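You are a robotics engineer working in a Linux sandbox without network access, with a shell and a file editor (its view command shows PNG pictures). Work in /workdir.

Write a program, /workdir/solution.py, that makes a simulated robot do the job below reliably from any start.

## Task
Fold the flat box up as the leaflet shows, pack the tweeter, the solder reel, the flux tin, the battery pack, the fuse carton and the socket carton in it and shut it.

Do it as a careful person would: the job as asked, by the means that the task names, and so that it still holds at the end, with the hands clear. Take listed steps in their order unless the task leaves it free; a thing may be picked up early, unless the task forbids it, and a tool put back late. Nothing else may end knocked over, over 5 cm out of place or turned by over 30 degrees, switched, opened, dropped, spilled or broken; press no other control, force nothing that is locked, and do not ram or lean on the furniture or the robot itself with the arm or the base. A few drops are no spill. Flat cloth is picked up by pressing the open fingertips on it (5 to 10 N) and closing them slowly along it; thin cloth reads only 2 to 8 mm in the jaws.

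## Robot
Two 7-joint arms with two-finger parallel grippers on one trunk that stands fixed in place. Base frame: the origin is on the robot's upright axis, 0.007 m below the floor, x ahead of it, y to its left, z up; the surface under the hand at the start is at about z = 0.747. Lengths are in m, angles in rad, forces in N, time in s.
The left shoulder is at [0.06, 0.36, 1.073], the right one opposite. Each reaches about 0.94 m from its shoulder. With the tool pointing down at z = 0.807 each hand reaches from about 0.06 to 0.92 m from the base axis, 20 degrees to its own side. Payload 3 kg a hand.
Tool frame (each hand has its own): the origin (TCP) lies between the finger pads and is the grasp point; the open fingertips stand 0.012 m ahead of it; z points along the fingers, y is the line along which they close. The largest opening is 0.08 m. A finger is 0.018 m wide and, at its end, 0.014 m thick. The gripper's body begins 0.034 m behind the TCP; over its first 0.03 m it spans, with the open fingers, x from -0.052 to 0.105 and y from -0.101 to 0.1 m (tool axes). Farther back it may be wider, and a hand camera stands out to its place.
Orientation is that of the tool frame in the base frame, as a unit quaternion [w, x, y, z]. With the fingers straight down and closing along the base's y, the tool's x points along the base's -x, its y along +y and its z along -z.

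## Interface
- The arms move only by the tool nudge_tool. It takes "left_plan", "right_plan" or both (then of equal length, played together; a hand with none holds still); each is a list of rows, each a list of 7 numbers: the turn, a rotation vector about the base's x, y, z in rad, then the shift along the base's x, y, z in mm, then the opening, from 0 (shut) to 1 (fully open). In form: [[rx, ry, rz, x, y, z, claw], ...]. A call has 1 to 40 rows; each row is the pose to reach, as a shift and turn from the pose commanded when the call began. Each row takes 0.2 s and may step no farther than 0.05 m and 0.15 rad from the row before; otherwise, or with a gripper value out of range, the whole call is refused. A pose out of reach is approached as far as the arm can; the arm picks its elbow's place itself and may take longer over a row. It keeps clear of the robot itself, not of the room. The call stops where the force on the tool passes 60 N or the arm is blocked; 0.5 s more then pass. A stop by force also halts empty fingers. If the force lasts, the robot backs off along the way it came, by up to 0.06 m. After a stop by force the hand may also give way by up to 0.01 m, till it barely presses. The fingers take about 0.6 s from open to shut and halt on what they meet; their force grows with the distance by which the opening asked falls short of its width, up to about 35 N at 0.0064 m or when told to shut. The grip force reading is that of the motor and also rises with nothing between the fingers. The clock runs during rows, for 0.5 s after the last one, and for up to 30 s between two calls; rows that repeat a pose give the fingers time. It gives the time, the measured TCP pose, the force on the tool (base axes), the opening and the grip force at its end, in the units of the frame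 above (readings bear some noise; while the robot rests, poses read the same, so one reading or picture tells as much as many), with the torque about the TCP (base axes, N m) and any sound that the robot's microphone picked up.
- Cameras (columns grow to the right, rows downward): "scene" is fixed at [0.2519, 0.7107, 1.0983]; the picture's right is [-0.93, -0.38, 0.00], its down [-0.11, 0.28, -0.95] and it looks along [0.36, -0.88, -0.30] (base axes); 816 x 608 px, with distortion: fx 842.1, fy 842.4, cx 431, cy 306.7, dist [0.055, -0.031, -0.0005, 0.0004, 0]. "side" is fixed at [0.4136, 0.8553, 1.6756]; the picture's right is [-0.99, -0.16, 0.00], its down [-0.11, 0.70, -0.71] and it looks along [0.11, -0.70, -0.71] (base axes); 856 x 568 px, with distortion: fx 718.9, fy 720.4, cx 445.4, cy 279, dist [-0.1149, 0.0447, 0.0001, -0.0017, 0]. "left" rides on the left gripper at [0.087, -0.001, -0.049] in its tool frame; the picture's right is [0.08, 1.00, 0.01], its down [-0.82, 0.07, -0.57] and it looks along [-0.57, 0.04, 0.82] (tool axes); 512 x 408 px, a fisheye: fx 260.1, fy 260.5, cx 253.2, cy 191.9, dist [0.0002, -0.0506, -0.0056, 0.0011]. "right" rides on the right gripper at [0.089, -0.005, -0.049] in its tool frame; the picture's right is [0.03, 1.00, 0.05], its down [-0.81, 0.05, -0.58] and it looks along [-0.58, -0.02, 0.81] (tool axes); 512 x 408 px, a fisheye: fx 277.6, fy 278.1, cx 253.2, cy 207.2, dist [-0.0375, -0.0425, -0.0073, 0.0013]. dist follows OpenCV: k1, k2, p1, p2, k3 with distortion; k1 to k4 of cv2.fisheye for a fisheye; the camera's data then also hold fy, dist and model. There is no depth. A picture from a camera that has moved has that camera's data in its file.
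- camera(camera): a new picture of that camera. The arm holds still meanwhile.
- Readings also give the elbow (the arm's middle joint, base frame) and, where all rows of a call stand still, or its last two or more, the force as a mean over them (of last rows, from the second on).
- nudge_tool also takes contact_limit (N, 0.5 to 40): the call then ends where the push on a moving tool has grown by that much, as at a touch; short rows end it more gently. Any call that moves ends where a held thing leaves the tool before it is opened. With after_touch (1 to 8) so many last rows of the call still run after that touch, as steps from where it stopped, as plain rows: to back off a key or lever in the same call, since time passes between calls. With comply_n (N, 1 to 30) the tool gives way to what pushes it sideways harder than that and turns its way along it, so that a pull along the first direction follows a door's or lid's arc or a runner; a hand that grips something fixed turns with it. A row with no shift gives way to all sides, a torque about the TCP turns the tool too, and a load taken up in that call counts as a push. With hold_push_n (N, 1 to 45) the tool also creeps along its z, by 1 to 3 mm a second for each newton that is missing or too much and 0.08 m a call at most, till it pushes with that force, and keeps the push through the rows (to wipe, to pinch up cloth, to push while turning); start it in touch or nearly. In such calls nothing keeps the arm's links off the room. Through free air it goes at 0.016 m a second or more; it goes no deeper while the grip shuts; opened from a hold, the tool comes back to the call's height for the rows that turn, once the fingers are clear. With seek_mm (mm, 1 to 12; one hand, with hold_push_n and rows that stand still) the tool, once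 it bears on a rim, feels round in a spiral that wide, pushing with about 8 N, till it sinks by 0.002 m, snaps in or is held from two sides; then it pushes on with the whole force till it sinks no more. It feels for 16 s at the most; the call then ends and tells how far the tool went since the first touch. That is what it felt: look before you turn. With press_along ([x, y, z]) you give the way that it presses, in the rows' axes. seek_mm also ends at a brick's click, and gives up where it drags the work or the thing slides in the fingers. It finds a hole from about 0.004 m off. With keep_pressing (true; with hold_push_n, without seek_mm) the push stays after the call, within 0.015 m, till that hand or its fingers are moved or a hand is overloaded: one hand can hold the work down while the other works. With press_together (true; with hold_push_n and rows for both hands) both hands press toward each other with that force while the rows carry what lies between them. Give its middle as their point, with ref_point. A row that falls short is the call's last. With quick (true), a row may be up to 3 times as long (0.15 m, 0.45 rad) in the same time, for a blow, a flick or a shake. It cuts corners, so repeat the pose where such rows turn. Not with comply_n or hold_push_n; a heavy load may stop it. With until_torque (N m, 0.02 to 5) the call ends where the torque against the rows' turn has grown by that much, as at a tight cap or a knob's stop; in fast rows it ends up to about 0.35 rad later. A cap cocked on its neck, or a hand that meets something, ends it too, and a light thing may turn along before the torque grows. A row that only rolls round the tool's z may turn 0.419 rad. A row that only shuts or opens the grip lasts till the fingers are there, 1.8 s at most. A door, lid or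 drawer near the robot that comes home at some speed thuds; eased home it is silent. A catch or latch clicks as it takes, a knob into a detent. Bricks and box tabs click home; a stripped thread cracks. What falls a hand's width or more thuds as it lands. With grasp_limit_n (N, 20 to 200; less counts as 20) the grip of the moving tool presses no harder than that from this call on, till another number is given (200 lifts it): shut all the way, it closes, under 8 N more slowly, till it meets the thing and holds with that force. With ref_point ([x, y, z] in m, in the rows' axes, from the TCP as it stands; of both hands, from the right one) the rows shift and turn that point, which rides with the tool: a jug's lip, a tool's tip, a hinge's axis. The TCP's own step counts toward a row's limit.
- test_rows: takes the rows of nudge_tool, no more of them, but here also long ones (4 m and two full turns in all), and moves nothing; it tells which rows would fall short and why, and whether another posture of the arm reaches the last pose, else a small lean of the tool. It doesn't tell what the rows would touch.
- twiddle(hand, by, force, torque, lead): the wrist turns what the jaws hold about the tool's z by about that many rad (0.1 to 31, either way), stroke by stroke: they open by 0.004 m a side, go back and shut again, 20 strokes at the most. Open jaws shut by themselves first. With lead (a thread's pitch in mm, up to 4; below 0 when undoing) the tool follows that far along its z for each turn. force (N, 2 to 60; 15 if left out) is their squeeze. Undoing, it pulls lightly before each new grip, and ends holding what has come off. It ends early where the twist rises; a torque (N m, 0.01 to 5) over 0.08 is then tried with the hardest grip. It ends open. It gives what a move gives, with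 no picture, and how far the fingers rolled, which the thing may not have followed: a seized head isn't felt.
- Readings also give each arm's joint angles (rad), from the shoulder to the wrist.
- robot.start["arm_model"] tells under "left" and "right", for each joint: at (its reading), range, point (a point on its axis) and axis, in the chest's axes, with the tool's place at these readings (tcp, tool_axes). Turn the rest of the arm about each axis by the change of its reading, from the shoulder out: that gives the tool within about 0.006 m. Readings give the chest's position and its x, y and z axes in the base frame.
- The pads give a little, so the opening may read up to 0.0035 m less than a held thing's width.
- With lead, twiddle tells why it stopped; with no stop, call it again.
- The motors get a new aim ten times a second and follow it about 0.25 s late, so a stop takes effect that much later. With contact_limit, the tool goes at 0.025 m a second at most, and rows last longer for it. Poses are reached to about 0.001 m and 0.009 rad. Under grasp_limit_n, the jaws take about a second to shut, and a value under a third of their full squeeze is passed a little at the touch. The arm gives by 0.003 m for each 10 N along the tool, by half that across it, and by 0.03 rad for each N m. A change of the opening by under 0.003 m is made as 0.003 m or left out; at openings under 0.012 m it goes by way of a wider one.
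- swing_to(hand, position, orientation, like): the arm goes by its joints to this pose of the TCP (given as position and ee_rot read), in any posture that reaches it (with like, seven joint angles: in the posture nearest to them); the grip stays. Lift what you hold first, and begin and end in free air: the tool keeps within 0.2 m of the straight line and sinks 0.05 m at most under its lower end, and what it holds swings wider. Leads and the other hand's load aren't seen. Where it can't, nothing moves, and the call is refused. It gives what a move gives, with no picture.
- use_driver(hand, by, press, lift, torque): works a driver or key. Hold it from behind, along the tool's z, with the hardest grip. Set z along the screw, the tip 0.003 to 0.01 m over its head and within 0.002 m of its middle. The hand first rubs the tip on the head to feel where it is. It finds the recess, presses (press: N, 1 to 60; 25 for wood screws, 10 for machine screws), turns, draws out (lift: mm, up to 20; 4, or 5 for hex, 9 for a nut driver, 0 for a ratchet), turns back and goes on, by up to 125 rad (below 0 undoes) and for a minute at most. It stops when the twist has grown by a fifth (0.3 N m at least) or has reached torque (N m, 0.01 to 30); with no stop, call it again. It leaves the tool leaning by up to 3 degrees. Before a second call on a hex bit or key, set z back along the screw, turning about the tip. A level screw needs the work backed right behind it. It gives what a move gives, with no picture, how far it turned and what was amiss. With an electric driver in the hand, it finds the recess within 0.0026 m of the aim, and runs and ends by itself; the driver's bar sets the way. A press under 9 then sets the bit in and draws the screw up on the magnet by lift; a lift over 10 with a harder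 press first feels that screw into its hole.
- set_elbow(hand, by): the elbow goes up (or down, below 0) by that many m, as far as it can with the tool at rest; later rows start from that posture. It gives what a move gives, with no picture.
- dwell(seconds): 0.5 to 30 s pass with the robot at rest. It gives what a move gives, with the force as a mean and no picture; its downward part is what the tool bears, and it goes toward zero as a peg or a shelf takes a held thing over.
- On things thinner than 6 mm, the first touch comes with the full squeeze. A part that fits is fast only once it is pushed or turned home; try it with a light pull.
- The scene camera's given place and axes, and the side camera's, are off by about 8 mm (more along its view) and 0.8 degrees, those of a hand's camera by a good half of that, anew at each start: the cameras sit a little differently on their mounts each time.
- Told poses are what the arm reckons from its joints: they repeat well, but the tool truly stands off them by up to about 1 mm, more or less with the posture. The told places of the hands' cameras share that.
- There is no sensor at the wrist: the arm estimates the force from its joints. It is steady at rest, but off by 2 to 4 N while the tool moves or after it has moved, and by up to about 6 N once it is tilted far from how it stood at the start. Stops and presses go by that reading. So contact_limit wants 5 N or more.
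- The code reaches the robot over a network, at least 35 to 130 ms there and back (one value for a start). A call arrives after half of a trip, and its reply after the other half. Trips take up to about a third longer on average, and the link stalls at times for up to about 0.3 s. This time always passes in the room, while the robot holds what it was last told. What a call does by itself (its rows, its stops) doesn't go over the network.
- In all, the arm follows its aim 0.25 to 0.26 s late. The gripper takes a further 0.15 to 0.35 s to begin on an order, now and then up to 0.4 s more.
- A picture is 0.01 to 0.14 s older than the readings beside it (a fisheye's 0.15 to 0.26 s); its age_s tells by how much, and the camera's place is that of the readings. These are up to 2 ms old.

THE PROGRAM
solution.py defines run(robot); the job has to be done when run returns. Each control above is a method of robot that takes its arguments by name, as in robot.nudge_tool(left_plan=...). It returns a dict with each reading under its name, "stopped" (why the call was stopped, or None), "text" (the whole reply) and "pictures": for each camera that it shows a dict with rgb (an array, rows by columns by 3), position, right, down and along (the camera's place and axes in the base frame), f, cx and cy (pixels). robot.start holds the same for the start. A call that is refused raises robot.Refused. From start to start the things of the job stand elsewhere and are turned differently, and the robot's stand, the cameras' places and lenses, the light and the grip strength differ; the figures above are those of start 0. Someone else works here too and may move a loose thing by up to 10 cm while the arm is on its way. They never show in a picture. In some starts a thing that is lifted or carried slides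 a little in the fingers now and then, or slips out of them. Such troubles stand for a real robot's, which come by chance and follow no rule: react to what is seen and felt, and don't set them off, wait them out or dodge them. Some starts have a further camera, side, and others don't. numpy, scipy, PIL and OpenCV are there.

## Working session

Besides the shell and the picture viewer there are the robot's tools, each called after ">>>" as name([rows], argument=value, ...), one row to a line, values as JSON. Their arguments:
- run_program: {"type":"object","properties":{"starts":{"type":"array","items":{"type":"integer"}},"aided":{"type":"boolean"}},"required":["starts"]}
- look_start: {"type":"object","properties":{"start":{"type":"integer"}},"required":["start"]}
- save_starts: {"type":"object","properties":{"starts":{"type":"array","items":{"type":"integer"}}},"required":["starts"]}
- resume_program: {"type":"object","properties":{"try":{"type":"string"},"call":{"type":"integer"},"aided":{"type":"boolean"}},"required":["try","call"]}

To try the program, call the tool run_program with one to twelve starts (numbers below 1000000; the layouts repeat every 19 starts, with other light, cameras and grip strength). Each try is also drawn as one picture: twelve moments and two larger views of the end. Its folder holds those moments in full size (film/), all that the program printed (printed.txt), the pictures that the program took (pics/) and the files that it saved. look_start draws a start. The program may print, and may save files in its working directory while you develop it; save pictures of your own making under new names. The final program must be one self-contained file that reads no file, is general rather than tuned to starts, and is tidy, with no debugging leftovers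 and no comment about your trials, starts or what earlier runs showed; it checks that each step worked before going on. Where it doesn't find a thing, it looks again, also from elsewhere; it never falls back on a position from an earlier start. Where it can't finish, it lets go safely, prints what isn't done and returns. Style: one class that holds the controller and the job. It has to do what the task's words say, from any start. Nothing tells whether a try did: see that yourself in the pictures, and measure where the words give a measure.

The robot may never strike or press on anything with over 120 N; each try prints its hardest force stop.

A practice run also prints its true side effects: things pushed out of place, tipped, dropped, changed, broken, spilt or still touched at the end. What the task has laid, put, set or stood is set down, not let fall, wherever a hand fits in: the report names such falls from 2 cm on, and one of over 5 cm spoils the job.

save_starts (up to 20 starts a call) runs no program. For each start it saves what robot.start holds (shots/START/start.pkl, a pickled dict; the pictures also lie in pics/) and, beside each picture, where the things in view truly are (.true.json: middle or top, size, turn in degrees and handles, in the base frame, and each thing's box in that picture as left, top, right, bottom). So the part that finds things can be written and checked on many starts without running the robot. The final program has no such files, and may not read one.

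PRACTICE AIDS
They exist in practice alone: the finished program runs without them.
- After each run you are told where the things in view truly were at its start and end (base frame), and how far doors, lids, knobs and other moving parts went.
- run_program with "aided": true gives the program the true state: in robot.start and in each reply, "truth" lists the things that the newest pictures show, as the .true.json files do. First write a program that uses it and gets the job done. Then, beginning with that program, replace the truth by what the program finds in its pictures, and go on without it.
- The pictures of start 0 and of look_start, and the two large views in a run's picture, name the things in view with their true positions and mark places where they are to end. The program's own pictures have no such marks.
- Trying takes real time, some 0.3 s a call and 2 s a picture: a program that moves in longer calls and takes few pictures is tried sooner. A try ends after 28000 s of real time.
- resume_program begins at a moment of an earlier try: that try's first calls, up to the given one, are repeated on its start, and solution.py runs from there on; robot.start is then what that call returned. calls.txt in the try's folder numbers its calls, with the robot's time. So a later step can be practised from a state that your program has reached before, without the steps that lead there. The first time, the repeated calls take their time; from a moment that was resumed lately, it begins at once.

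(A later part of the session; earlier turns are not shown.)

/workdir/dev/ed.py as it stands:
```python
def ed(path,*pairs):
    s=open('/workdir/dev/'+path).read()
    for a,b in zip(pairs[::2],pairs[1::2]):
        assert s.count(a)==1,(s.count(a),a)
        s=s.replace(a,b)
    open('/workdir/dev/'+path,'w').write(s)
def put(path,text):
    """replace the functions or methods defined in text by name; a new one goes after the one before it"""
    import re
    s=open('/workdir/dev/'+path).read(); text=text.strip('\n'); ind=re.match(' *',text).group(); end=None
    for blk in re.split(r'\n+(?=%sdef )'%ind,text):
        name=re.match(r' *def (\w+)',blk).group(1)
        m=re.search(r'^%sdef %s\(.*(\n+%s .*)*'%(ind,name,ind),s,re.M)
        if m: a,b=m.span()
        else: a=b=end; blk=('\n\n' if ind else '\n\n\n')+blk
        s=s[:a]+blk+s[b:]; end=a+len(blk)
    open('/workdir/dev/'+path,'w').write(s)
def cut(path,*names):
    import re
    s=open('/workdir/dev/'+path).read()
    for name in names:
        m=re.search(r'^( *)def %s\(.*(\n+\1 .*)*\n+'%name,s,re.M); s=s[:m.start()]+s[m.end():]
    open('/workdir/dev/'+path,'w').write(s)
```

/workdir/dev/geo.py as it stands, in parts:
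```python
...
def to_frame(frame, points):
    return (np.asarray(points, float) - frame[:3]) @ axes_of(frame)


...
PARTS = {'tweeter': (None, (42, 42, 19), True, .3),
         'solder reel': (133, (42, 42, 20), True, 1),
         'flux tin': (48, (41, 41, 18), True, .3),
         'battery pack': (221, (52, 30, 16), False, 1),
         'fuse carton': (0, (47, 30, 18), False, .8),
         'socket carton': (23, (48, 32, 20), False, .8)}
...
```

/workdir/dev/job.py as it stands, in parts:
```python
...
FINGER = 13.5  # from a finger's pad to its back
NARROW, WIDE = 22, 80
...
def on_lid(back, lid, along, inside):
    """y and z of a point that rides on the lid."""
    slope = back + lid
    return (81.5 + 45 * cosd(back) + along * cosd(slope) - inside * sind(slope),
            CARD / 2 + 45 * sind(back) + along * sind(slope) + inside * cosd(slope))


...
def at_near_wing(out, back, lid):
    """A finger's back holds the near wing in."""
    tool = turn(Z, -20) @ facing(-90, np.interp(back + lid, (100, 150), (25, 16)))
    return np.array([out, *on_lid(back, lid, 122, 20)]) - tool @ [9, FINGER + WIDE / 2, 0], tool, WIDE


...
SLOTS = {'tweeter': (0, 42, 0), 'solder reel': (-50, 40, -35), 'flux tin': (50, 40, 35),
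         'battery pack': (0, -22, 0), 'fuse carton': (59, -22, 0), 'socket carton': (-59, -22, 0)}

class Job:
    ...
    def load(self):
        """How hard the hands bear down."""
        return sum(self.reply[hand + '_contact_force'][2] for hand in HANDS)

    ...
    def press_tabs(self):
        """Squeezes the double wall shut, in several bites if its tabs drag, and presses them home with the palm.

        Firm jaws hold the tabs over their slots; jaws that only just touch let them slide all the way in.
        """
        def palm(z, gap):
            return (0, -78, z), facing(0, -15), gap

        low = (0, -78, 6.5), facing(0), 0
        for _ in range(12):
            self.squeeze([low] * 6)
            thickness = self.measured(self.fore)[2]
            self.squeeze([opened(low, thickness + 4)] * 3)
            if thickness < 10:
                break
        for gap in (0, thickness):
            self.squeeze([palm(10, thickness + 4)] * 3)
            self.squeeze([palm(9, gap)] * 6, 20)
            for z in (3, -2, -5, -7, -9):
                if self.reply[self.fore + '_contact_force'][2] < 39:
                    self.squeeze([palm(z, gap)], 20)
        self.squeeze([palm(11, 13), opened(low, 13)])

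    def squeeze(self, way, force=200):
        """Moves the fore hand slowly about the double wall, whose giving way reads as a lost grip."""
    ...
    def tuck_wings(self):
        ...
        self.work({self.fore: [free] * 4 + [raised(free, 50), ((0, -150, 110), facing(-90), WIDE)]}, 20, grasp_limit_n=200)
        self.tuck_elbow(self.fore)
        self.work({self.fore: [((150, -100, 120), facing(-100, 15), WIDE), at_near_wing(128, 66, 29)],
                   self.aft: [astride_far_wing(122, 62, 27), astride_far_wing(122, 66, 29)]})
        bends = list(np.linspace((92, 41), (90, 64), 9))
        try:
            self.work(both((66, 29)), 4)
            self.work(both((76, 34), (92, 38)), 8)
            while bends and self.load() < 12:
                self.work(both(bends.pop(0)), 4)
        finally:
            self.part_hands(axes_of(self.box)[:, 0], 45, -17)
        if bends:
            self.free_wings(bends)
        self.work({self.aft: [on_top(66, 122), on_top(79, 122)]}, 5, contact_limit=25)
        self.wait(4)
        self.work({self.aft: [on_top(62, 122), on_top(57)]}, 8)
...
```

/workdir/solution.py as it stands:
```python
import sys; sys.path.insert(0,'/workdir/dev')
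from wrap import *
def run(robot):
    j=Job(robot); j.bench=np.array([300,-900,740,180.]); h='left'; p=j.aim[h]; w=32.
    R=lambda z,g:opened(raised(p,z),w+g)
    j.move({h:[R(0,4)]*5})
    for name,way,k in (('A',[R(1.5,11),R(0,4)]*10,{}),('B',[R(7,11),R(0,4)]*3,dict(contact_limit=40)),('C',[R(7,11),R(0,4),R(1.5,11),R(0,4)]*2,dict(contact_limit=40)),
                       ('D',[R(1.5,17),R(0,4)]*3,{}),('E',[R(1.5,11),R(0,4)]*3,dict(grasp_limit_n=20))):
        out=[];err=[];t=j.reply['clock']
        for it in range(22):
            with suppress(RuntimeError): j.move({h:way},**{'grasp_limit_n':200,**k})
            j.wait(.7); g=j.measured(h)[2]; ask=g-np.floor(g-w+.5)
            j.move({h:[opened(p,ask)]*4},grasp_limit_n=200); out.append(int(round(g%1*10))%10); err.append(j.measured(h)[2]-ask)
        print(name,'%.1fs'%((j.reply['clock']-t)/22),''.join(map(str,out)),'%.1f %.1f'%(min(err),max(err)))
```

```bash
cd /workdir/dev; ls ../runs/122_start56/11[0-9][0-9].pkl ../runs/122_start56/12*.pkl | sed 's/.*\///' | tr '\n' ' '; python - <<'E'
import pickle,numpy as np,sys,glob,cv2
from job import *
for f in sorted(glob.glob('../runs/122_start56/11[0-9][0-9].pkl'))[:2]:
    D=pickle.load(open(f,'rb'))
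    for n in PARTS: t=D['T'][n]; print(n,to_frame(D['box'],np.array(t['centre'])*1000).round(),t['tilt'],end='; ')
    print()
P=sorted(glob.glob('../runs/122_start56/pics/11[12]*.png')); print(P)
cv2.imwrite('a.png',np.hstack([cv2.imread(p) for p in P[:3]]))
E
```

```text
1119.pkl 1137.pkl 1155.pkl 1160.pkl 1171.pkl 1233.pkl 1252.pkl 1272.pkl 1289.pkl tweeter [ 0. 47. 14.] 0; solder reel [-48.  43.  13.] 0; flux tin [56. 46. 12.] 0; battery pack [  1. -17.  11.] 0; fuse carton [ 64. -15.  12.] 0; socket carton [-69. -21.  14.] 0; 
tweeter [ 0. 46. 14.] 0; solder reel [-48.  42.  13.] 0; flux tin [56. 46. 12.] 0; battery pack [  1. -17.  11.] 0; fuse carton [ 64. -14.  12.] 0; socket carton [-69. -23.  14.] 0; 
['../runs/122_start56/pics/1110_left.png', '../runs/122_start56/pics/1113_left.png', '../runs/122_start56/pics/1114_right.png', '../runs/122_start56/pics/1129_left.png']
```

View /workdir/dev/a.png

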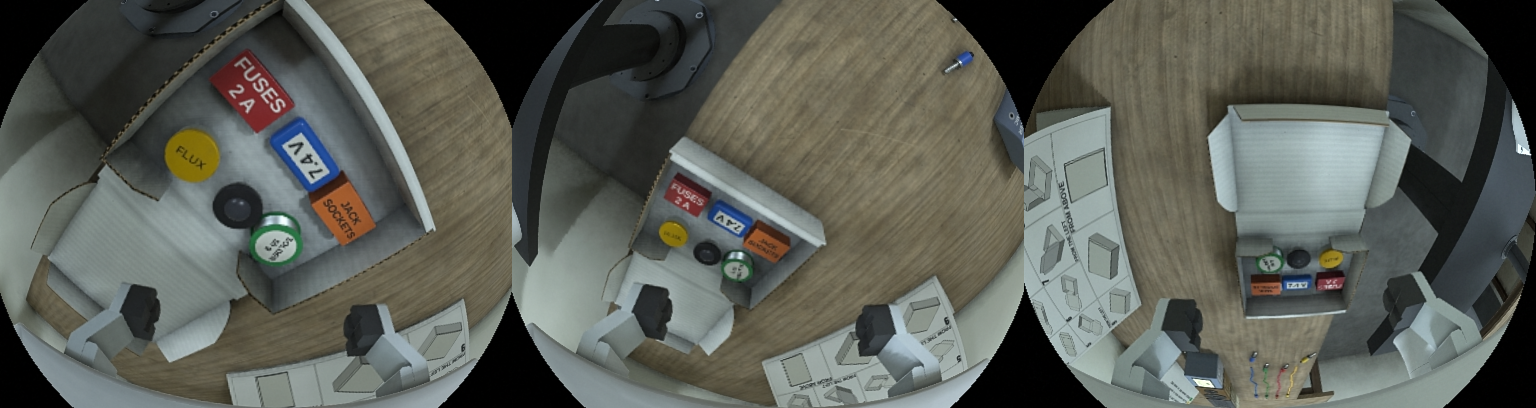

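```bash
cd /workdir/dev; python - <<'E'
from ed import *
ed('job.py','''    return np.array([out, *on_lid(back, lid, 122, 20)]) - tool @ [9, FINGER + WIDE / 2, 0], tool, WIDE''',
'''    return np.array([out, *on_lid(back, lid, 122, 20)]) - (back + lid - 95) / 4 * Y - tool @ [9, FINGER + WIDE / 2, 0], tool, WIDE''',
'''while bends and self.load() < 12:''','''while bends and self.load() < 18:''',
"""'battery pack': (0, -22, 0), 'fuse carton': (59, -22, 0), 'socket carton': (-59, -22, 0)""","""'battery pack': (2, -22, 0), 'fuse carton': (58, -22, 0), 'socket carton': (-57, -22, 0)""")
E
grep -n "^PARTS" -A3 geo.py | cut -c1-200
cat > G <<'E'
#!/bin/bash
# G run : compact log of the wing swing and flap
for d in /workdir/runs/$1*; do echo "== $(basename $d)"; grep -E "tuck_|part_hands|free_wings|rise" $d/log.txt | grep -v elbow | awk '/l\[ ?17[0-9] +[56][0-9]/{p=1} p' | head -${2:-32} | cut -d' ' -f3- | sed 's/tuck_[a-z]*:[0-9]*//; s/:[0-9]*//; s/ g[0-9]*//g; s/\[ /[/g; s/[lr]\[[^]]*\] f//g; s/-0\b/0/g; s/=//g' | tr '\n' '|'; echo; done
E
chmod +x G; ./R 122_start56/1061:17:18 122_start41/1071:17:18 113_start25/852:17:18 106_start20/972:17:18; sed -i 's/ATTEMPTS=3/ATTEMPTS=2/' ../solution.py
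```

```text
265:PARTS = {'tweeter': (None, (42, 42, 19), True, .3),
266-         'solder reel': (133, (42, 42, 20), True, 1),
267-         'flux tin': (48, (41, 41, 18), True, .3),
268-         'battery pack': (221, (52, 30, 16), False, 1),
```

>>> resume_program(try="122_start56", call=1061, aided=true)

```text
start 56: the program ran to its end; ended at 2351 s after 78 calls; force stops 1, the hardest at 66 N; side effects: none; picture: runs/129_start56/film.png
truly, at the start (base frame, m): flat box middle [0.567, 0.058, 0.739], turned 137.0 degrees; tweeter middle [0.49, 0.313, 0.748], turned 67.0 degrees; flat box inside top [0.566, 0.057, 0.74], turned 137.0 degrees; solder reel middle [0.658, -0.327, 0.747], turned -33.0 degrees; flux tin middle [0.739, -0.335, 0.746], turned -22.0 degrees; battery pack middle [0.755, 0.306, 0.745], turned -126.0 degrees; fuse carton middle [0.659, 0.33, 0.746], turned 45.0 degrees; socket carton middle [0.495, -0.378, 0.748], turned 42.0 degrees; blue jack plug middle [0.565, 0.419, 0.744], turned 172.0 degrees; flat box right front ear middle [0.552, 0.217, 0.739], turned to -0.0 degrees (shut 90.0, open 0.0); flat box inner wall middle [0.673, 0.172, 0.739], turned to -0.0 degrees (shut 90.0, open 0.0); flat box wall top middle [0.656, 0.153, 0.739], turned to -0.0 degrees (shut 90.0, open 0.0); flat box front wall middle [0.638, 0.134, 0.739], turned to -0.0 degrees (shut 90.0, open 0.0); green jack plug middle [0.522, 0.509, 0.744], turned 177.0 degrees; flat box right side middle [0.48, 0.139, 0.739], turned to 0.0 degrees (shut 90.0, open 0.0); yellow jack plug middle [0.403, 0.431, 0.744], turned 157.0 degrees
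truly, at the end (base frame, m): flat box middle [0.542, 0.063, 0.739], turned 138.0 degrees; tweeter middle [0.517, 0.029, 0.751], turned 35.0 degrees; flat box inside top [0.54, 0.062, 0.74], turned 138.0 degrees; solder reel middle [0.553, 0.0, 0.75], turned -112.0 degrees; flux tin middle [0.479, 0.064, 0.749], turned -29.0 degrees; battery pack middle [0.558, 0.078, 0.748], turned 139.0 degrees; fuse carton middle [0.513, 0.117, 0.749], turned -41.0 degrees; socket carton middle [0.598, 0.041, 0.751], turned -41.0 degrees; flat box wall top middle [0.594, 0.121, 0.784], turned to 87.7 degrees (shut 90.0, open 0.0); flat box front wall middle [0.597, 0.124, 0.761], turned to 89.4 degrees (shut 90.0, open 0.0); flat box inner wall middle [0.592, 0.118, 0.762], turned to 91.4 degrees (shut 90.0, open 0.0); flat box right front ear middle [0.545, 0.166, 0.76], turned to 89.6 degrees (shut 90.0, open 0.0); flat box left front ear middle [0.645, 0.075, 0.761], turned to 89.6 degrees (shut 90.0, open 0.0); flat box lid flap middle [0.533, 0.054, 0.888], turned to 94.4 degrees (shut 90.0, open 0.0); flat box lid middle [0.495, 0.012, 0.836], turned to 75.4 degrees (shut 90.0, open 0.0); flat box right side middle [0.471, 0.128, 0.761], turned to 91.6 degrees (shut 90.0, open 0.0)
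truly, parts that move: flat box right front ear turns from 90 (shut) to 0 (open) degrees: -0 at the start, -4.5 to 140.5 on the way, 89.6 at the end; flat box inner wall turns from 90 (shut) to 0 (open) degrees: -0 at the start, -0 to 109.4 on the way, 91.4 at the end; flat box wall top turns from 90 (shut) to 0 (open) degrees: -0 at the start, -0 to 98.4 on the way, 87.7 at the end; flat box front wall turns from 90 (shut) to 0 (open) degrees: -0 at the start, -0 to 93.7 on the way, 89.4 at the end; flat box right side turns from 90 (shut) to 0 (open) degrees: 0 at the start, 0 to 139.4 on the way, 91.6 at the end; flat box left lid wing turns from 90 (shut) to 0 (open) degrees: 0 at the start, -4.7 to 5.6 on the way, -1.2 at the end; flat box lid flap turns from 90 (shut) to 0 (open) degrees: 0 at the start, -0.5 to 159.9 on the way, 94.4 at the end; flat box lid turns from 90 (shut) to 0 (open) degrees: -0 at the start, -0 to 116.7 on the way, 75.4 at the end
Setback in moving the box within reach: the front wall was missed
Setback in moving the box within reach: the front wall was missed
moving the box within reach
```

```bash
cd /workdir/dev; ./G 129
```

```text
== 129_start56
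 [-2 -4 -2] [1 1 -1] b[2 -4 2] y0 ba75| [0 -3 0] [0 0 -2] b[-23 -40 2] y-3 ba65| [0 -1 2] [0 1 3] b[-37 -68 2] y-15 fl92 li66 ba44| [0 -2 0] [-1 0 3] b[-38 -69 2] y-17 fl90 li73 ba39| [1 -1 1] [-1 1 3] b[-38 -70 2] y-18 fl88 li79 ba36| [0 -1 1] [-1 1 3] b[-36 -69 2] y-19 fl85 li84 ba34| [-2 -1 -1] [-1 0 2] b[-35 -67 2] y-21 fl81 li88| [-1 -2 2] [-1 -1 0] b[-30 -57 2] y-25 fl75 ba39| [-2 -1 0] [1 -1 1] b[-28 -54 2] y-27 fl72 ba42| [0 -3 2] [-1 -1 0] b[-23 -52 2] y-31 fl69 ba47| [-1 -3 -1] [0 0 1] b[-20 -50 2] y-32 fl67 li90 ba49| [-1 -1 0] [0 0 0] b[-15 -46 2] y-36 fl72 li86 ba59|part_hands [-1 -1 1] [1 0 -1] b[-19 -47 2] y-36 fl76 li80 ba67 w+45| [1 3 9] b[-23 -63 2] y-37 fl70 li106 ba49 w+26| [2 3 8] b[-23 -63 2] y-37| [0 0 -2] b[-30 -31 2] y-48 fl76 li90 ba57 w+39| [0 -2 2] b[-30 -31 2] y-48| [1 0 1] b[-29 -33 2] y-48 w--3 li94| [-1 -5 1] b[-29 -33 2] y-48| [7 -17 17] [-9 9 2] b[-42 -16 2] y-50 s+92 w+50| [13 -23 15] [-8 20 23] b[-44 -17 2] y-49 li97 w+46| [19 -44 13] [-14 33 24] b[-48 -8 2] y-49 ba54| [0 -3 0] [1 1 11] b[-44 -34 2] y-51 li112 ba41| [2 4 23] b[-44 -35 2] y-50 li116 ba39| [2 3 23] b[-44 -35 2] y-50| [3 4 22] b[-46 -102 2] y-51 w+-2| [2 4 22] b[-46 -102 2] y-51|rise [1 -4 0] [0 0 -2] b[-43 -102 2] y-52 w--1 li77 ba52 w+13|rise [1 0 0] [0 0 -2] b[-11 44 2] y2|rise [2 0 0] [-1 1 -2] b[-4 40 2] y2 li75 ba48|
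```

>>> resume_program(try="113_start25", call=852, aided=true)

```text
start 25: the program ran to its end; ended at 1704 s after 67 calls; force stops 0; side effects: none; picture: runs/130_start25/film.png
truly, at the start (base frame, m): flat box middle [0.477, -0.091, 0.751], turned 160.0 degrees; tweeter middle [0.518, -0.49, 0.761], turned -19.0 degrees; flat box inside top [0.476, -0.092, 0.753], turned 160.0 degrees; solder reel middle [0.521, 0.14, 0.759], turned 51.0 degrees; flux tin middle [0.355, -0.452, 0.758], turned -35.0 degrees; battery pack middle [0.656, 0.144, 0.758], turned -45.0 degrees; fuse carton middle [0.471, 0.292, 0.759], turned -41.0 degrees; socket carton middle [0.631, -0.309, 0.76], turned 160.0 degrees; flat box left lid wing middle [0.508, -0.322, 0.751], turned to 0.0 degrees (shut 90.0, open 0.0); flat box left back ear middle [0.552, -0.229, 0.751], turned to 0.0 degrees (shut 90.0, open 0.0); flat box lid middle [0.406, -0.281, 0.751], turned to -0.0 degrees (shut 90.0, open 0.0); flat box back wall middle [0.441, -0.188, 0.751], turned to -0.0 degrees (shut 90.0, open 0.0); flat box left side middle [0.588, -0.132, 0.751], turned to 0.0 degrees (shut 90.0, open 0.0); flat box lid flap middle [0.374, -0.37, 0.751], turned to 0.0 degrees (shut 90.0, open 0.0); flat box inner wall middle [0.53, 0.055, 0.751], turned to 0.0 degrees (shut 90.0, open 0.0); flat box wall top middle [0.522, 0.032, 0.751], turned to -0.0 degrees (shut 90.0, open 0.0)
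truly, at the end (base frame, m): flat box middle [0.502, 0.039, 0.751], turned 180.0 degrees; flat box inside top [0.502, 0.038, 0.753], turned 180.0 degrees; solder reel middle [0.551, 0.006, 0.762], turned 37.0 degrees; battery pack middle [0.502, 0.059, 0.761], turned -1.0 degrees; fuse carton middle [0.442, 0.06, 0.762], turned -1.0 degrees; socket carton middle [0.561, 0.061, 0.763], turned 0.0 degrees; flat box lid middle [0.502, 0.033, 0.795], turned to 92.8 degrees (shut 90.0, open 0.0); flat box wall top middle [0.503, 0.118, 0.796], turned to 89.2 degrees (shut 90.0, open 0.0); flat box lid flap middle [0.503, 0.108, 0.776], turned to 92.9 degrees (shut 90.0, open 0.0); flat box inner wall middle [0.503, 0.114, 0.774], turned to 89.9 degrees (shut 90.0, open 0.0); flat box front wall middle [0.503, 0.121, 0.774], turned to 89.3 degrees (shut 90.0, open 0.0); flat box left lid wing middle [0.595, 0.035, 0.778], turned to 87.5 degrees (shut 90.0, open 0.0); flat box right lid wing middle [0.409, 0.036, 0.778], turned to 87.5 degrees (shut 90.0, open 0.0); flat box left front ear middle [0.571, 0.117, 0.774], turned to 89.6 degrees (shut 90.0, open 0.0); flat box right front ear middle [0.434, 0.118, 0.774], turned to 89.6 degrees (shut 90.0, open 0.0); flat box left side middle [0.599, 0.039, 0.774], turned to 89.2 degrees (shut 90.0, open 0.0)
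truly, parts that move: flat box left lid wing turns from 90 (shut) to 0 (open) degrees: 0 at the start, 0 to 102.6 on the way, 87.5 at the end; flat box left back ear turns from 90 (shut) to 0 (open) degrees: 0 at the start, -11.5 to 157.9 on the way, 89.5 at the end; flat box lid turns from 90 (shut) to 0 (open) degrees: -0 at the start, -0 to 92.8 on the way, 92.8 at the end; flat box back wall turns from 90 (shut) to 0 (open) degrees: -0 at the start, -0.1 to 87.8 on the way, 87.8 at the end; flat box left side turns from 90 (shut) to 0 (open) degrees: 0 at the start, 0 to 142.3 on the way, 89.2 at the end; flat box lid flap turns from 90 (shut) to 0 (open) degrees: 0 at the start, 0 to 158.3 on the way, 92.9 at the end; flat box inner wall turns from 90 (shut) to 0 (open) degrees: 0 at the start, 0 to 106.7 on the way, 89.9 at the end; flat box wall top turns from 90 (shut) to 0 (open) degrees: -0 at the start, -0 to 98.4 on the way, 89.2 at the end
```

>>> resume_program(try="122_start41", call=1071, aided=true)

```text
start 41: the program ran to its end; ended at 2258 s after 62 calls; force stops 0; side effects: none; picture: runs/131_start41/film.png
truly, at the start (base frame, m): flat box middle [0.514, 0.082, 0.746], turned 175.0 degrees; tweeter middle [0.592, 0.393, 0.756], turned -35.0 degrees; flat box inside top [0.514, 0.08, 0.748], turned 175.0 degrees; solder reel middle [0.49, 0.442, 0.755], turned 116.0 degrees; flux tin middle [0.684, -0.208, 0.753], turned 71.0 degrees; battery pack middle [0.442, 0.356, 0.753], turned 163.0 degrees; fuse carton middle [0.537, -0.282, 0.754], turned 49.0 degrees; socket carton middle [0.517, -0.361, 0.755], turned 120.0 degrees; flat box left lid wing middle [0.605, -0.133, 0.746], turned to 0.0 degrees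 (shut 90.0, open 0.0); flat box left back ear middle [0.624, -0.032, 0.746], turned to 0.0 degrees (shut 90.0, open 0.0); flat box lid middle [0.496, -0.121, 0.746], turned to 0.0 degrees (shut 90.0, open 0.0); flat box lid flap middle [0.488, -0.215, 0.746], turned to 0.0 degrees (shut 90.0, open 0.0); flat box back wall middle [0.505, -0.022, 0.746], turned to -0.0 degrees (shut 90.0, open 0.0); leaflet middle [0.857, -0.012, 0.878], turned -84.0 degrees; flat box left side middle [0.633, 0.071, 0.746], turned to 0.0 degrees (shut 90.0, open 0.0); flat box right lid wing middle [0.387, -0.114, 0.746], turned to 0.0 degrees (shut 90.0, open 0.0)
truly, at the end (base frame, m): flat box middle [0.545, 0.035, 0.746], turned -174.0 degrees; tweeter middle [0.549, -0.008, 0.759], turned -50.0 degrees; flat box inside top [0.545, 0.033, 0.748], turned -174.0 degrees; solder reel middle [0.596, 0.002, 0.758], turned 76.0 degrees; flux tin middle [0.5, -0.011, 0.756], turned 68.0 degrees; battery pack middle [0.543, 0.056, 0.756], turned -174.0 degrees; fuse carton middle [0.482, 0.051, 0.757], turned 6.0 degrees; socket carton middle [0.6, 0.063, 0.758], turned -175.0 degrees; flat box lid middle [0.545, 0.031, 0.791], turned to 89.8 degrees (shut 90.0, open 0.0); flat box wall top middle [0.536, 0.113, 0.792], turned to 86.4 degrees (shut 90.0, open 0.0); flat box lid flap middle [0.537, 0.105, 0.772], turned to 93.9 degrees (shut 90.0, open 0.0); flat box inner wall middle [0.537, 0.109, 0.77], turned to 92.7 degrees (shut 90.0, open 0.0); flat box front wall middle [0.536, 0.116, 0.769], turned to 89.3 degrees (shut 90.0, open 0.0); flat box left lid wing middle [0.637, 0.043, 0.774], turned to 87.4 degrees (shut 90.0, open 0.0); flat box right lid wing middle [0.452,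 0.024, 0.774], turned to 87.5 degrees (shut 90.0, open 0.0); flat box left front ear middle [0.604, 0.12, 0.769], turned to 89.6 degrees (shut 90.0, open 0.0)
truly, parts that move: flat box left lid wing turns from 90 (shut) to 0 (open) degrees: 0 at the start, 0 to 103.9 on the way, 87.4 at the end; flat box left back ear turns from 90 (shut) to 0 (open) degrees: 0 at the start, -16.1 to 157.9 on the way, 91.1 at the end; flat box lid turns from 90 (shut) to 0 (open) degrees: 0 at the start, 0 to 89.8 on the way, 89.8 at the end; flat box lid flap turns from 90 (shut) to 0 (open) degrees: 0 at the start, 0 to 159.8 on the way, 93.9 at the end; flat box back wall turns from 90 (shut) to 0 (open) degrees: -0 at the start, -0.1 to 90.6 on the way, 90.6 at the end; flat box left side turns from 90 (shut) to 0 (open) degrees: 0 at the start, 0 to 143.5 on the way, 89.1 at the end; flat box right lid wing turns from 90 (shut) to 0 (open) degrees: 0 at the start, 0 to 113.3 on the way, 87.5 at the end; flat box inner wall turns from 90 (shut) to 0 (open) degrees: 0 at the start, 0 to 108.9 on the way, 92.7 at the end
```

```bash
cd /workdir/dev; ./G 130 16; ./G 131 16; tail -qn1 ../runs/13[01]*/rep.txt
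```

```text
== 130_start25
 [0 -3 1] [0 1 0] b[0 -2 1] y1 ba64| [11 -3 1] [-9 3 -3] b[9 -10 1] y3 w-91 li32 ba60 w+115| [8 -2 0] [-10 4 4] b[2 -16 1] y3 w-100 li53 ba74 w+104| [11 -4 2] [-11 4 4] b[2 -16 1] y3 li57| [10 -5 3] [-9 4 6] b[1 -15 1] y3 be-93 li59| [13 -8 9] [-10 3 7] b[0 -15 1] y3 be-101| [16 -9 10] [-12 5 9] b[-1 -14 1] y3 be-109 ba76 s-91 s+91|part_hands [1 -2 0] [-1 2 -1] b[2 -15 1] y2 w-86 be-92 ba80 s-89 w+86 s+89|free_wings [0 -1 2] b[1 -16 1] y2 li57|free_wings [1 -1 2] b[1 -16 1] y3|free_wings [-1 1 0] b[1 -16 1] y3 ba82|free_wings [-1 3 -1] b[1 -16 1] y3 ba84|free_wings [-1 3 0] b[1 -16 1] y3|free_wings [-1 2 0] b[1 -17 1] y3 li59 ba88|free_wings [-1 1 -1] b[1 -17 1] y3 ba89|free_wings [1 -2 1] b[1 -17 1] y3|
== 131_start41
 [-1 0 0] [1 2 3] b[1 0 1] y0 ba76| [9 1 0] [-9 2 2] b[6 -2 1] y1 w-88 li16 ba74 w+113| [7 -2 2] [-8 5 5] b[0 -5 1] y0 w-102 li36 ba90 w+101| [7 -2 3] [-7 5 7] b[0 -5 1] y1 li39| [7 -4 5] [-8 5 6] b[0 -5 1] y1 li41 w+99| [9 -3 3] [-8 4 8] b[0 -4 1] y1 li44| [10 -4 3] [-9 4 8] b[-1 -4 1] y1 li49 ba88| [11 -3 3] [-9 6 8] b[-1 -3 1] y1 li52| [12 -3 1] [-9 6 8] b[-2 -3 2] y1 li54 w+97| [12 -4 1] [-9 6 8] b[-2 -2 2] y1 li58 w+95| [11 -4 0] [-11 7 8] b[-2 -2 2] y2 li62 ba86| [11 -5 0] [-10 7 8] b[-2 -1 2] y2 t1 li65 w+93|part_hands [-3 1 1] [1 2 4] b[0 0 1] y2 w-87 li64 ba89 w+87| [2 4 9] b[0 -3 1] y2 li76| [1 4 8] b[0 -3 1] y2| [1 0 3] b[0 -3 1] y2|
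919 1704s #17 0.00 b[1. 1. 1.] y0 w-=88/83 li=93/89 ba=88/88 w+=88/82 be+=89/90
1133 2258s #17 0.00 b[0. 2. 1.] y0 w-=87/84 li=90/89 ba=90/87 w+=88/83 in=93/89 to=86/89
```

```bash
cd /workdir/dev
./F 122_start31 601 620 | sed 's/ b\[[^]]*\]//' | cut -c1-90; grep -h "passed its limit" ../runs/122_start56/rep.txt | cut -c1-60; n=$(grep -h "passed its limit" ../runs/122_start56/rep.txt | awk '{print $2}'); ./F 122_start56 $((n-9)) $n | sed 's/ b\[[^]]*\]//' | cut -c1-90; for d in ../runs/122_* ../runs/113_*; do c=$(grep -m1 click $d/rep.txt | awk '{print $2}'); [ -n "$c" ] && awk -v c=$c '$1==c' $d/log.txt | cut -d' ' -f3-12 | sed 's/ b\[.*//' | tr '\n' '|'; done
```

```text
601 780 l[-1 -70 8] f[0 0 4] g26
602 p799 l[-1 -78 8] f[1 -1 6] g9 in=105 to=75 s-=88 s+=88
603 p801 l[0 -78 8] f[-1 0 -1] g13 in=100 to=79
604 p805 l[-1 -78 10] f[-1 0 0] g13
605 p806 l[-1 -78 9] f[-1 -1 -1] g9 to=80
606 p809 l[-1 -78 9] f[4 -1 16] g9
607 p809 l[-1 -78 9] f[7 -4 30] g9
608 p809 l[-2 -78 7] f[8 -5 33] g9
609 p809 l[-2 -78 7] f[10 -6 38] g9
610 p809 l[-2 -78 7] f[11 -6 42] g9 in=96 to=84
611 p805 l[0 -78 10] f[-1 -1 -1] g13 in=94
612 p806 l[-1 -78 9] f[-1 -1 -1] g9
613 p806 l[0 -78 9] f[-1 -1 -1] g9
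614 p809 l[0 -77 9] f[4 -3 16] g9
615 p809 l[0 -78 9] f[8 -4 30] g9
616 p809 l[-1 -77 9] f[11 -5 37] g9
617 p809 l[-1 -77 9] f[11 -7 43] g9
618 p810 l[-1 -77 6] f[-1 0 1] g19 in=86 to=93
619 rise:269 l[-1 -77 109] f[-2 -2 -2] g29 r[0 200 110] f[-1 1 0]
  ! 453 press_tabs ['stopped in row 3 (left hand): the force
444 p809 l[-4 -76 6] f[4 -7 38] g10 in=90 to=90
445 p805 l[0 -77 10] f[0 -2 0] g14
446 p806 l[0 -77 9] f[0 -1 -1] g9
447 p806 l[0 -77 9] f[0 -1 0] g9
448 p809 l[-2 -77 9] f[0 -2 13] g9
449 p809 l[-3 -76 9] f[5 -3 25] g9
450 p809 l[-3 -76 9] f[5 -3 32] g9
451 p809 l[-3 -76 9] f[6 -4 38] g9
452 p809 l[-4 -76 9] f[7 -5 43] g9
453 p810 l[-3 -76 6] f[2 -2 4] g12 in=87
press_tabs:809 l[ -2 -77 8] f[ 8 -2 30] g9|press_tabs:806 l[ -1 -78 9] f[-1 -1 -1] g9|press_tabs:809 l[ -2 -77 8] f[ 3 -5 22] g10|press_tabs:809 l[ -1 -77 9] f[11 -5 27] g10|press_tabs:809 l[ -1 -78 8] f[ 7 -2 28] g9|press_tabs:809 l[ -3 -78 8] f[ 7 -3 29] g9|press_tabs:809 l[ -1 -77 8] f[ 9 -4 37] g9|press_tabs:809 l[ -1 -78 8] f[ 6 -2 29] g9|press_tabs:809 l[ -4 -76 7] f[ 3 -6 34] g10|press_tabs:782 l[ -1 -78 8] f[12 -3 32] g10|press_tabs:779 l[ -1 -78 9] f[ 1 -1 0] g9|press_tabs:782 l[ -3 -77 7] f[ 6 0 37] g9|press_tabs:782 l[ -1 -77 8] f[ 6 -3 28] g9|press_tabs:782 r[ -1 -78 7] f[10 -3 32] g9|press_tabs:782 l[ 0 -78 9] f[11 -5 28] g10|press_tabs:782 l[ -3 -77 6] f[ 6 0 27] g10|press_tabs:782 l[ -2 -77 8] f[ 8 -5 35] g9|press_tabs:779 l[ -1 -78 10] f[0 2 3] g10|press_tabs:782 l[ -1 -77 8] f[ 5 -3 25] g9|
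```

```bash
cd /workdir/dev; python - <<'E'
from ed import *
ed('job.py','''                    self.squeeze([palm(z, gap)], 20)
''','''                    self.squeeze([palm(z, gap)], 20)
            self.squeeze([palm(5, gap)], 20)
''')
E
cat driver.py; cp driver.py ../solution.py; n=$(grep '#7' ../runs/122_start56/rep.txt | cut -d' ' -f1); awk -v n=$n '$1>=n && $1<=n+16' ../runs/122_start56/log.txt | cut -d' ' -f1,3- | sed 's/ b\[.*//' | cut -c1-100; python -c "import job"
```

```text
import sys; sys.path.insert(0,'/workdir/dev')
from wrap import *
def run(robot):
    j=Dev(robot)
    try:
        j.go(0,1); print(j.bench,j.station); j.go(1)
    except (RuntimeError,TimeoutError) as e: print(e)
469 rise:269 l[ 0 -78 110] f[ 1 -1 -0] g20 r[-36 240 240] f[-0 1 -2] g80
470 look_from:321 l[ 20 -140 220] f[ 1 1 -0] g80 r[-45 240 240] f[ 1 1 -2] g80
473 tuck_elbow:292
474 rise:269 l[ 20 -140 220] f[-0 -1 0] g80 r[-45 241 240] f[ 1 0 -2] g80
475 tuck_elbow:292
476 tuck_elbow:292
477 tuck_elbow:292
478 tuck_elbow:292
479 look_from:321 l[ 20 -140 220] f[ 2 -1 1] g80 r[-45 240 240] f[ 1 2 -2] g80
482 hover:255 l[-20 -78 95] f[ 0 -1 1] g80
483 tuck_elbow:292
484 tuck_elbow:292
485 lower:250 l[-20 -78 82] f[-2 -2 0] g80
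```

>>> run_program(starts=[31,56,63,58,76,62,64,67,71,72,73,74], aided=true)

```text
start 31: the program ran to its end; ended at 3112 s after 1650 calls; force stops 0; side effects: none; picture: runs/132_start31/film.png
truly, at the start (base frame, m): flat box middle [0.527, -0.051, 0.741], turned 174.0 degrees; tweeter middle [0.691, -0.343, 0.75], turned 4.0 degrees; flat box inside top [0.526, -0.052, 0.742], turned 174.0 degrees; solder reel middle [0.399, -0.419, 0.749], turned -60.0 degrees; flux tin middle [0.443, 0.271, 0.749], turned -109.0 degrees; battery pack middle [0.52, -0.442, 0.748], turned -2.0 degrees; fuse carton middle [0.712, 0.135, 0.748], turned 166.0 degrees; socket carton middle [0.501, 0.164, 0.749], turned -160.0 degrees; flat box inner wall middle [0.543, 0.104, 0.741], turned to 0.0 degrees (shut 90.0, open 0.0); flat box wall top middle [0.54, 0.079, 0.741], turned to -0.0 degrees (shut 90.0, open 0.0); flat box front wall middle [0.538, 0.053, 0.741], turned to -0.0 degrees (shut 90.0, open 0.0); flat box right front ear middle [0.42, 0.068, 0.741], turned to -0.0 degrees (shut 90.0, open 0.0); flat box lid flap middle [0.495, -0.347, 0.741], turned to 0.0 degrees (shut 90.0, open 0.0); flat box left front ear middle [0.656, 0.043, 0.741], turned to -0.0 degrees (shut 90.0, open 0.0); flat box left lid wing middle [0.613, -0.267, 0.741], turned to 0.0 degrees (shut 90.0, open 0.0); flat box lid middle [0.505, -0.253, 0.741], turned to 0.0 degrees (shut 90.0, open 0.0)
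truly, at the end (base frame, m): flat box middle [0.532, 0.033, 0.741], turned -176.0 degrees; tweeter middle [0.534, -0.009, 0.753], turned 8.0 degrees; flat box inside top [0.532, 0.032, 0.742], turned -176.0 degrees; solder reel middle [0.583, -0.002, 0.752], turned -81.0 degrees; flux tin middle [0.485, -0.012, 0.752], turned -60.0 degrees; battery pack middle [0.528, 0.055, 0.751], turned 4.0 degrees; fuse carton middle [0.473, 0.05, 0.751], turned -176.0 degrees; socket carton middle [0.587, 0.057, 0.752], turned -177.0 degrees; flat box lid middle [0.532, 0.029, 0.785], turned to 90.0 degrees (shut 90.0, open 0.0); flat box wall top middle [0.526, 0.112, 0.786], turned to 82.1 degrees (shut 90.0, open 0.0); flat box lid flap middle [0.527, 0.104, 0.766], turned to 94.1 degrees (shut 90.0, open 0.0); flat box inner wall middle [0.527, 0.108, 0.764], turned to 96.9 degrees (shut 90.0, open 0.0); flat box front wall middle [0.526, 0.115, 0.763], turned to 89.4 degrees (shut 90.0, open 0.0); flat box left lid wing middle [0.624, 0.038, 0.768], turned to 87.5 degrees (shut 90.0, open 0.0); flat box right lid wing middle [0.439, 0.025, 0.768], turned to 87.5 degrees (shut 90.0, open 0.0); flat box left front ear middle [0.594, 0.116, 0.764], turned to 89.6 degrees (shut 90.0, open 0.0)
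truly, parts that move: flat box inner wall turns from 90 (shut) to 0 (open) degrees: 0 at the start, 0 to 108.4 on the way, 96.9 at the end; flat box wall top turns from 90 (shut) to 0 (open) degrees: -0 at the start, -0 to 98.3 on the way, 82.1 at the end; flat box front wall turns from 90 (shut) to 0 (open) degrees: -0 at the start, -0 to 93.6 on the way, 89.4 at the end; flat box right front ear turns from 90 (shut) to 0 (open) degrees: -0 at the start, -12.9 to 138.2 on the way, 89.6 at the end; flat box lid flap turns from 90 (shut) to 0 (open) degrees: 0 at the start, 0 to 160.1 on the way, 94.1 at the end; flat box left front ear turns from 90 (shut) to 0 (open) degrees: -0 at the start, -19.4 to 138.3 on the way, 89.6 at the end; flat box left lid wing turns from 90 (shut) to 0 (open) degrees: 0 at the start, 0 to 104.4 on the way, 87.5 at the end; flat box lid turns from 90 (shut) to 0 (open) degrees: 0 at the start, -0.1 to 90 on the way, 90 at the end
[ 327.  -680.   739.2  180. ] [439.   30.  739.2 180. ]

start 56: the program ran to its end; ended at 2444 s after 1272 calls; force stops 1, the hardest at 68 N; side effects: none; picture: runs/132_start56/film.png
truly, at the start (base frame, m): flat box middle [0.567, 0.058, 0.739], turned 137.0 degrees; tweeter middle [0.49, 0.313, 0.748], turned 67.0 degrees; flat box inside top [0.566, 0.057, 0.74], turned 137.0 degrees; solder reel middle [0.658, -0.327, 0.747], turned -33.0 degrees; flux tin middle [0.739, -0.335, 0.746], turned -22.0 degrees; battery pack middle [0.755, 0.306, 0.745], turned -126.0 degrees; fuse carton middle [0.659, 0.33, 0.746], turned 45.0 degrees; socket carton middle [0.495, -0.378, 0.748], turned 42.0 degrees; blue jack plug middle [0.565, 0.419, 0.744], turned 172.0 degrees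; flat box right front ear middle [0.552, 0.217, 0.739], turned to -0.0 degrees (shut 90.0, open 0.0); flat box inner wall middle [0.673, 0.172, 0.739], turned to -0.0 degrees (shut 90.0, open 0.0); flat box wall top middle [0.656, 0.153, 0.739], turned to -0.0 degrees (shut 90.0, open 0.0); flat box front wall middle [0.638, 0.134, 0.739], turned to -0.0 degrees (shut 90.0, open 0.0); green jack plug middle [0.522, 0.509, 0.744], turned 177.0 degrees; flat box right side middle [0.48, 0.139, 0.739], turned to 0.0 degrees (shut 90.0, open 0.0); yellow jack plug middle [0.403, 0.431, 0.744], turned 157.0 degrees
truly, at the end (base frame, m): flat box middle [0.54, 0.138, 0.739], turned -163.0 degrees; tweeter middle [0.553, 0.097, 0.751], turned 94.0 degrees; flat box inside top [0.541, 0.137, 0.74], turned -163.0 degrees; solder reel middle [0.597, 0.115, 0.75], turned -50.0 degrees; flux tin middle [0.502, 0.084, 0.749], turned 30.0 degrees; battery pack middle [0.532, 0.157, 0.748], turned -163.0 degrees; fuse carton middle [0.476, 0.139, 0.749], turned 18.0 degrees; socket carton middle [0.587, 0.172, 0.751], turned 17.0 degrees; flat box lid middle [0.542, 0.132, 0.782], turned to 93.3 degrees (shut 90.0, open 0.0); flat box wall top middle [0.517, 0.213, 0.784], turned to 85.9 degrees (shut 90.0, open 0.0); flat box lid flap middle [0.52, 0.204, 0.762], turned to 93.6 degrees (shut 90.0, open 0.0); flat box inner wall middle [0.518, 0.21, 0.762], turned to 93.2 degrees (shut 90.0, open 0.0); flat box front wall middle [0.516, 0.216, 0.761], turned to 89.4 degrees (shut 90.0, open 0.0); flat box left lid wing middle [0.63, 0.162, 0.764], turned to 87.5 degrees (shut 90.0, open 0.0); flat box back wall middle [0.564, 0.06, 0.761], turned to 88.2 degrees (shut 90.0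, open 0.0); flat box right lid wing middle [0.453, 0.107, 0.764], turned to 87.5 degrees (shut 90.0, open 0.0)
truly, parts that move: flat box right front ear turns from 90 (shut) to 0 (open) degrees: -0 at the start, -4.8 to 140.9 on the way, 89.6 at the end; flat box inner wall turns from 90 (shut) to 0 (open) degrees: -0 at the start, -0 to 109.8 on the way, 93.2 at the end; flat box wall top turns from 90 (shut) to 0 (open) degrees: -0 at the start, -0 to 98.3 on the way, 85.9 at the end; flat box front wall turns from 90 (shut) to 0 (open) degrees: -0 at the start, -0 to 93.6 on the way, 89.4 at the end; flat box right side turns from 90 (shut) to 0 (open) degrees: 0 at the start, 0 to 139.5 on the way, 88.9 at the end; flat box left lid wing turns from 90 (shut) to 0 (open) degrees: 0 at the start, 0 to 103.5 on the way, 87.5 at the end; flat box lid flap turns from 90 (shut) to 0 (open) degrees: 0 at the start, -0.2 to 158.9 on the way, 93.6 at the end; flat box lid turns from 90 (shut) to 0 (open) degrees: -0 at the start, -0.1 to 93.9 on the way, 93.3 at the end
[ 460.3 -556.2  737.4  185. ] [509.   30.  737.4 185. ]
Setback in moving the box within reach: stopped in row 25 (right hand): the force on the tool passed its limit at 68 N (the readings are from after the stop); the commanded pose is now the measured one

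start 63: the program ran to its end; ended at 2183 s after 1463 calls; force stops 0; side effects: none; picture: runs/132_start63/film.png
truly, at the start (base frame, m): flat box middle [0.477, -0.091, 0.751], turned 160.0 degrees; tweeter middle [0.518, -0.49, 0.761], turned -19.0 degrees; flat box inside top [0.476, -0.092, 0.753], turned 160.0 degrees; solder reel middle [0.521, 0.14, 0.759], turned 51.0 degrees; flux tin middle [0.355, -0.452, 0.758], turned -35.0 degrees; battery pack middle [0.656, 0.144, 0.758], turned -45.0 degrees; fuse carton middle [0.471, 0.292, 0.759], turned -41.0 degrees; socket carton middle [0.631, -0.309, 0.76], turned 160.0 degrees; flat box left lid wing middle [0.508, -0.322, 0.751], turned to 0.0 degrees (shut 90.0, open 0.0); flat box lid middle [0.406, -0.281, 0.751], turned to -0.0 degrees (shut 90.0, open 0.0); flat box lid flap middle [0.374, -0.37, 0.751], turned to 0.0 degrees (shut 90.0, open 0.0); flat box left back ear middle [0.552, -0.229, 0.751], turned to 0.0 degrees (shut 90.0, open 0.0); flat box inner wall middle [0.53, 0.055, 0.751], turned to 0.0 degrees (shut 90.0, open 0.0); flat box back wall middle [0.441, -0.188, 0.751], turned to -0.0 degrees (shut 90.0, open 0.0); leaflet middle [0.797, -0.056, 0.882], turned -95.0 degrees; flat box wall top middle [0.522, 0.032, 0.751], turned to -0.0 degrees (shut 90.0, open 0.0)
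truly, at the end (base frame, m): 
truly, parts that move: flat box left lid wing turns from 90 (shut) to 0 (open) degrees: 0 at the start, 0 to 106 on the way, 55.2 at the end; flat box lid turns from 90 (shut) to 0 (open) degrees: -0 at the start, -0 to 10.4 on the way, 3.9 at the end; flat box lid flap turns from 90 (shut) to 0 (open) degrees: 0 at the start, 0 to 159.1 on the way, 93.9 at the end; flat box left back ear turns from 90 (shut) to 0 (open) degrees: 0 at the start, -15.5 to 158.3 on the way, 91.2 at the end; flat box inner wall turns from 90 (shut) to 0 (open) degrees: 0 at the start, 0 to 109.4 on the way, 91 at the end; flat box back wall turns from 90 (shut) to 0 (open) degrees: -0 at the start, -0.1 to 5.3 on the way, 5.3 at the end; flat box wall top turns from 90 (shut) to 0 (open) degrees: -0 at the start, -0 to 98.7 on the way, 88.1 at the end; flat box left side turns from 90 (shut) to 0 (open) degrees: 0 at the start, 0 to 143.8 on the way, 89.1 at the end
[ 286.4 -583.6  749.9  176. ] [429.3  30.  749.9 176. ]
Carrying the flux tin: stopped in row 8 (right hand): the held thing left the tool; the commanded pose is now the measured one
Carrying the battery pack: stopped in row 6 (left hand): the held thing left the tool; the commanded pose is now the measured one
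Carrying the tweeter: stopped in row 11 (right hand): the held thing left the tool; the commanded pose is now the measured one
Setback in packing the tweeter: the tweeter was missed
Setback in packing the tweeter: the tweeter was missed
Setback in packing the tweeter: the tweeter was not found
Setback in packing the tweeter: the tweeter was not found
Setback in packing the tweeter: the tweeter was not found
Setback in packing the tweeter: the tweeter was not found
packing the tweeter

start 58: the program ran to its end; ended at 2233 s after 1291 calls; force stops 0; side effects: none; picture: runs/132_start58/film.png
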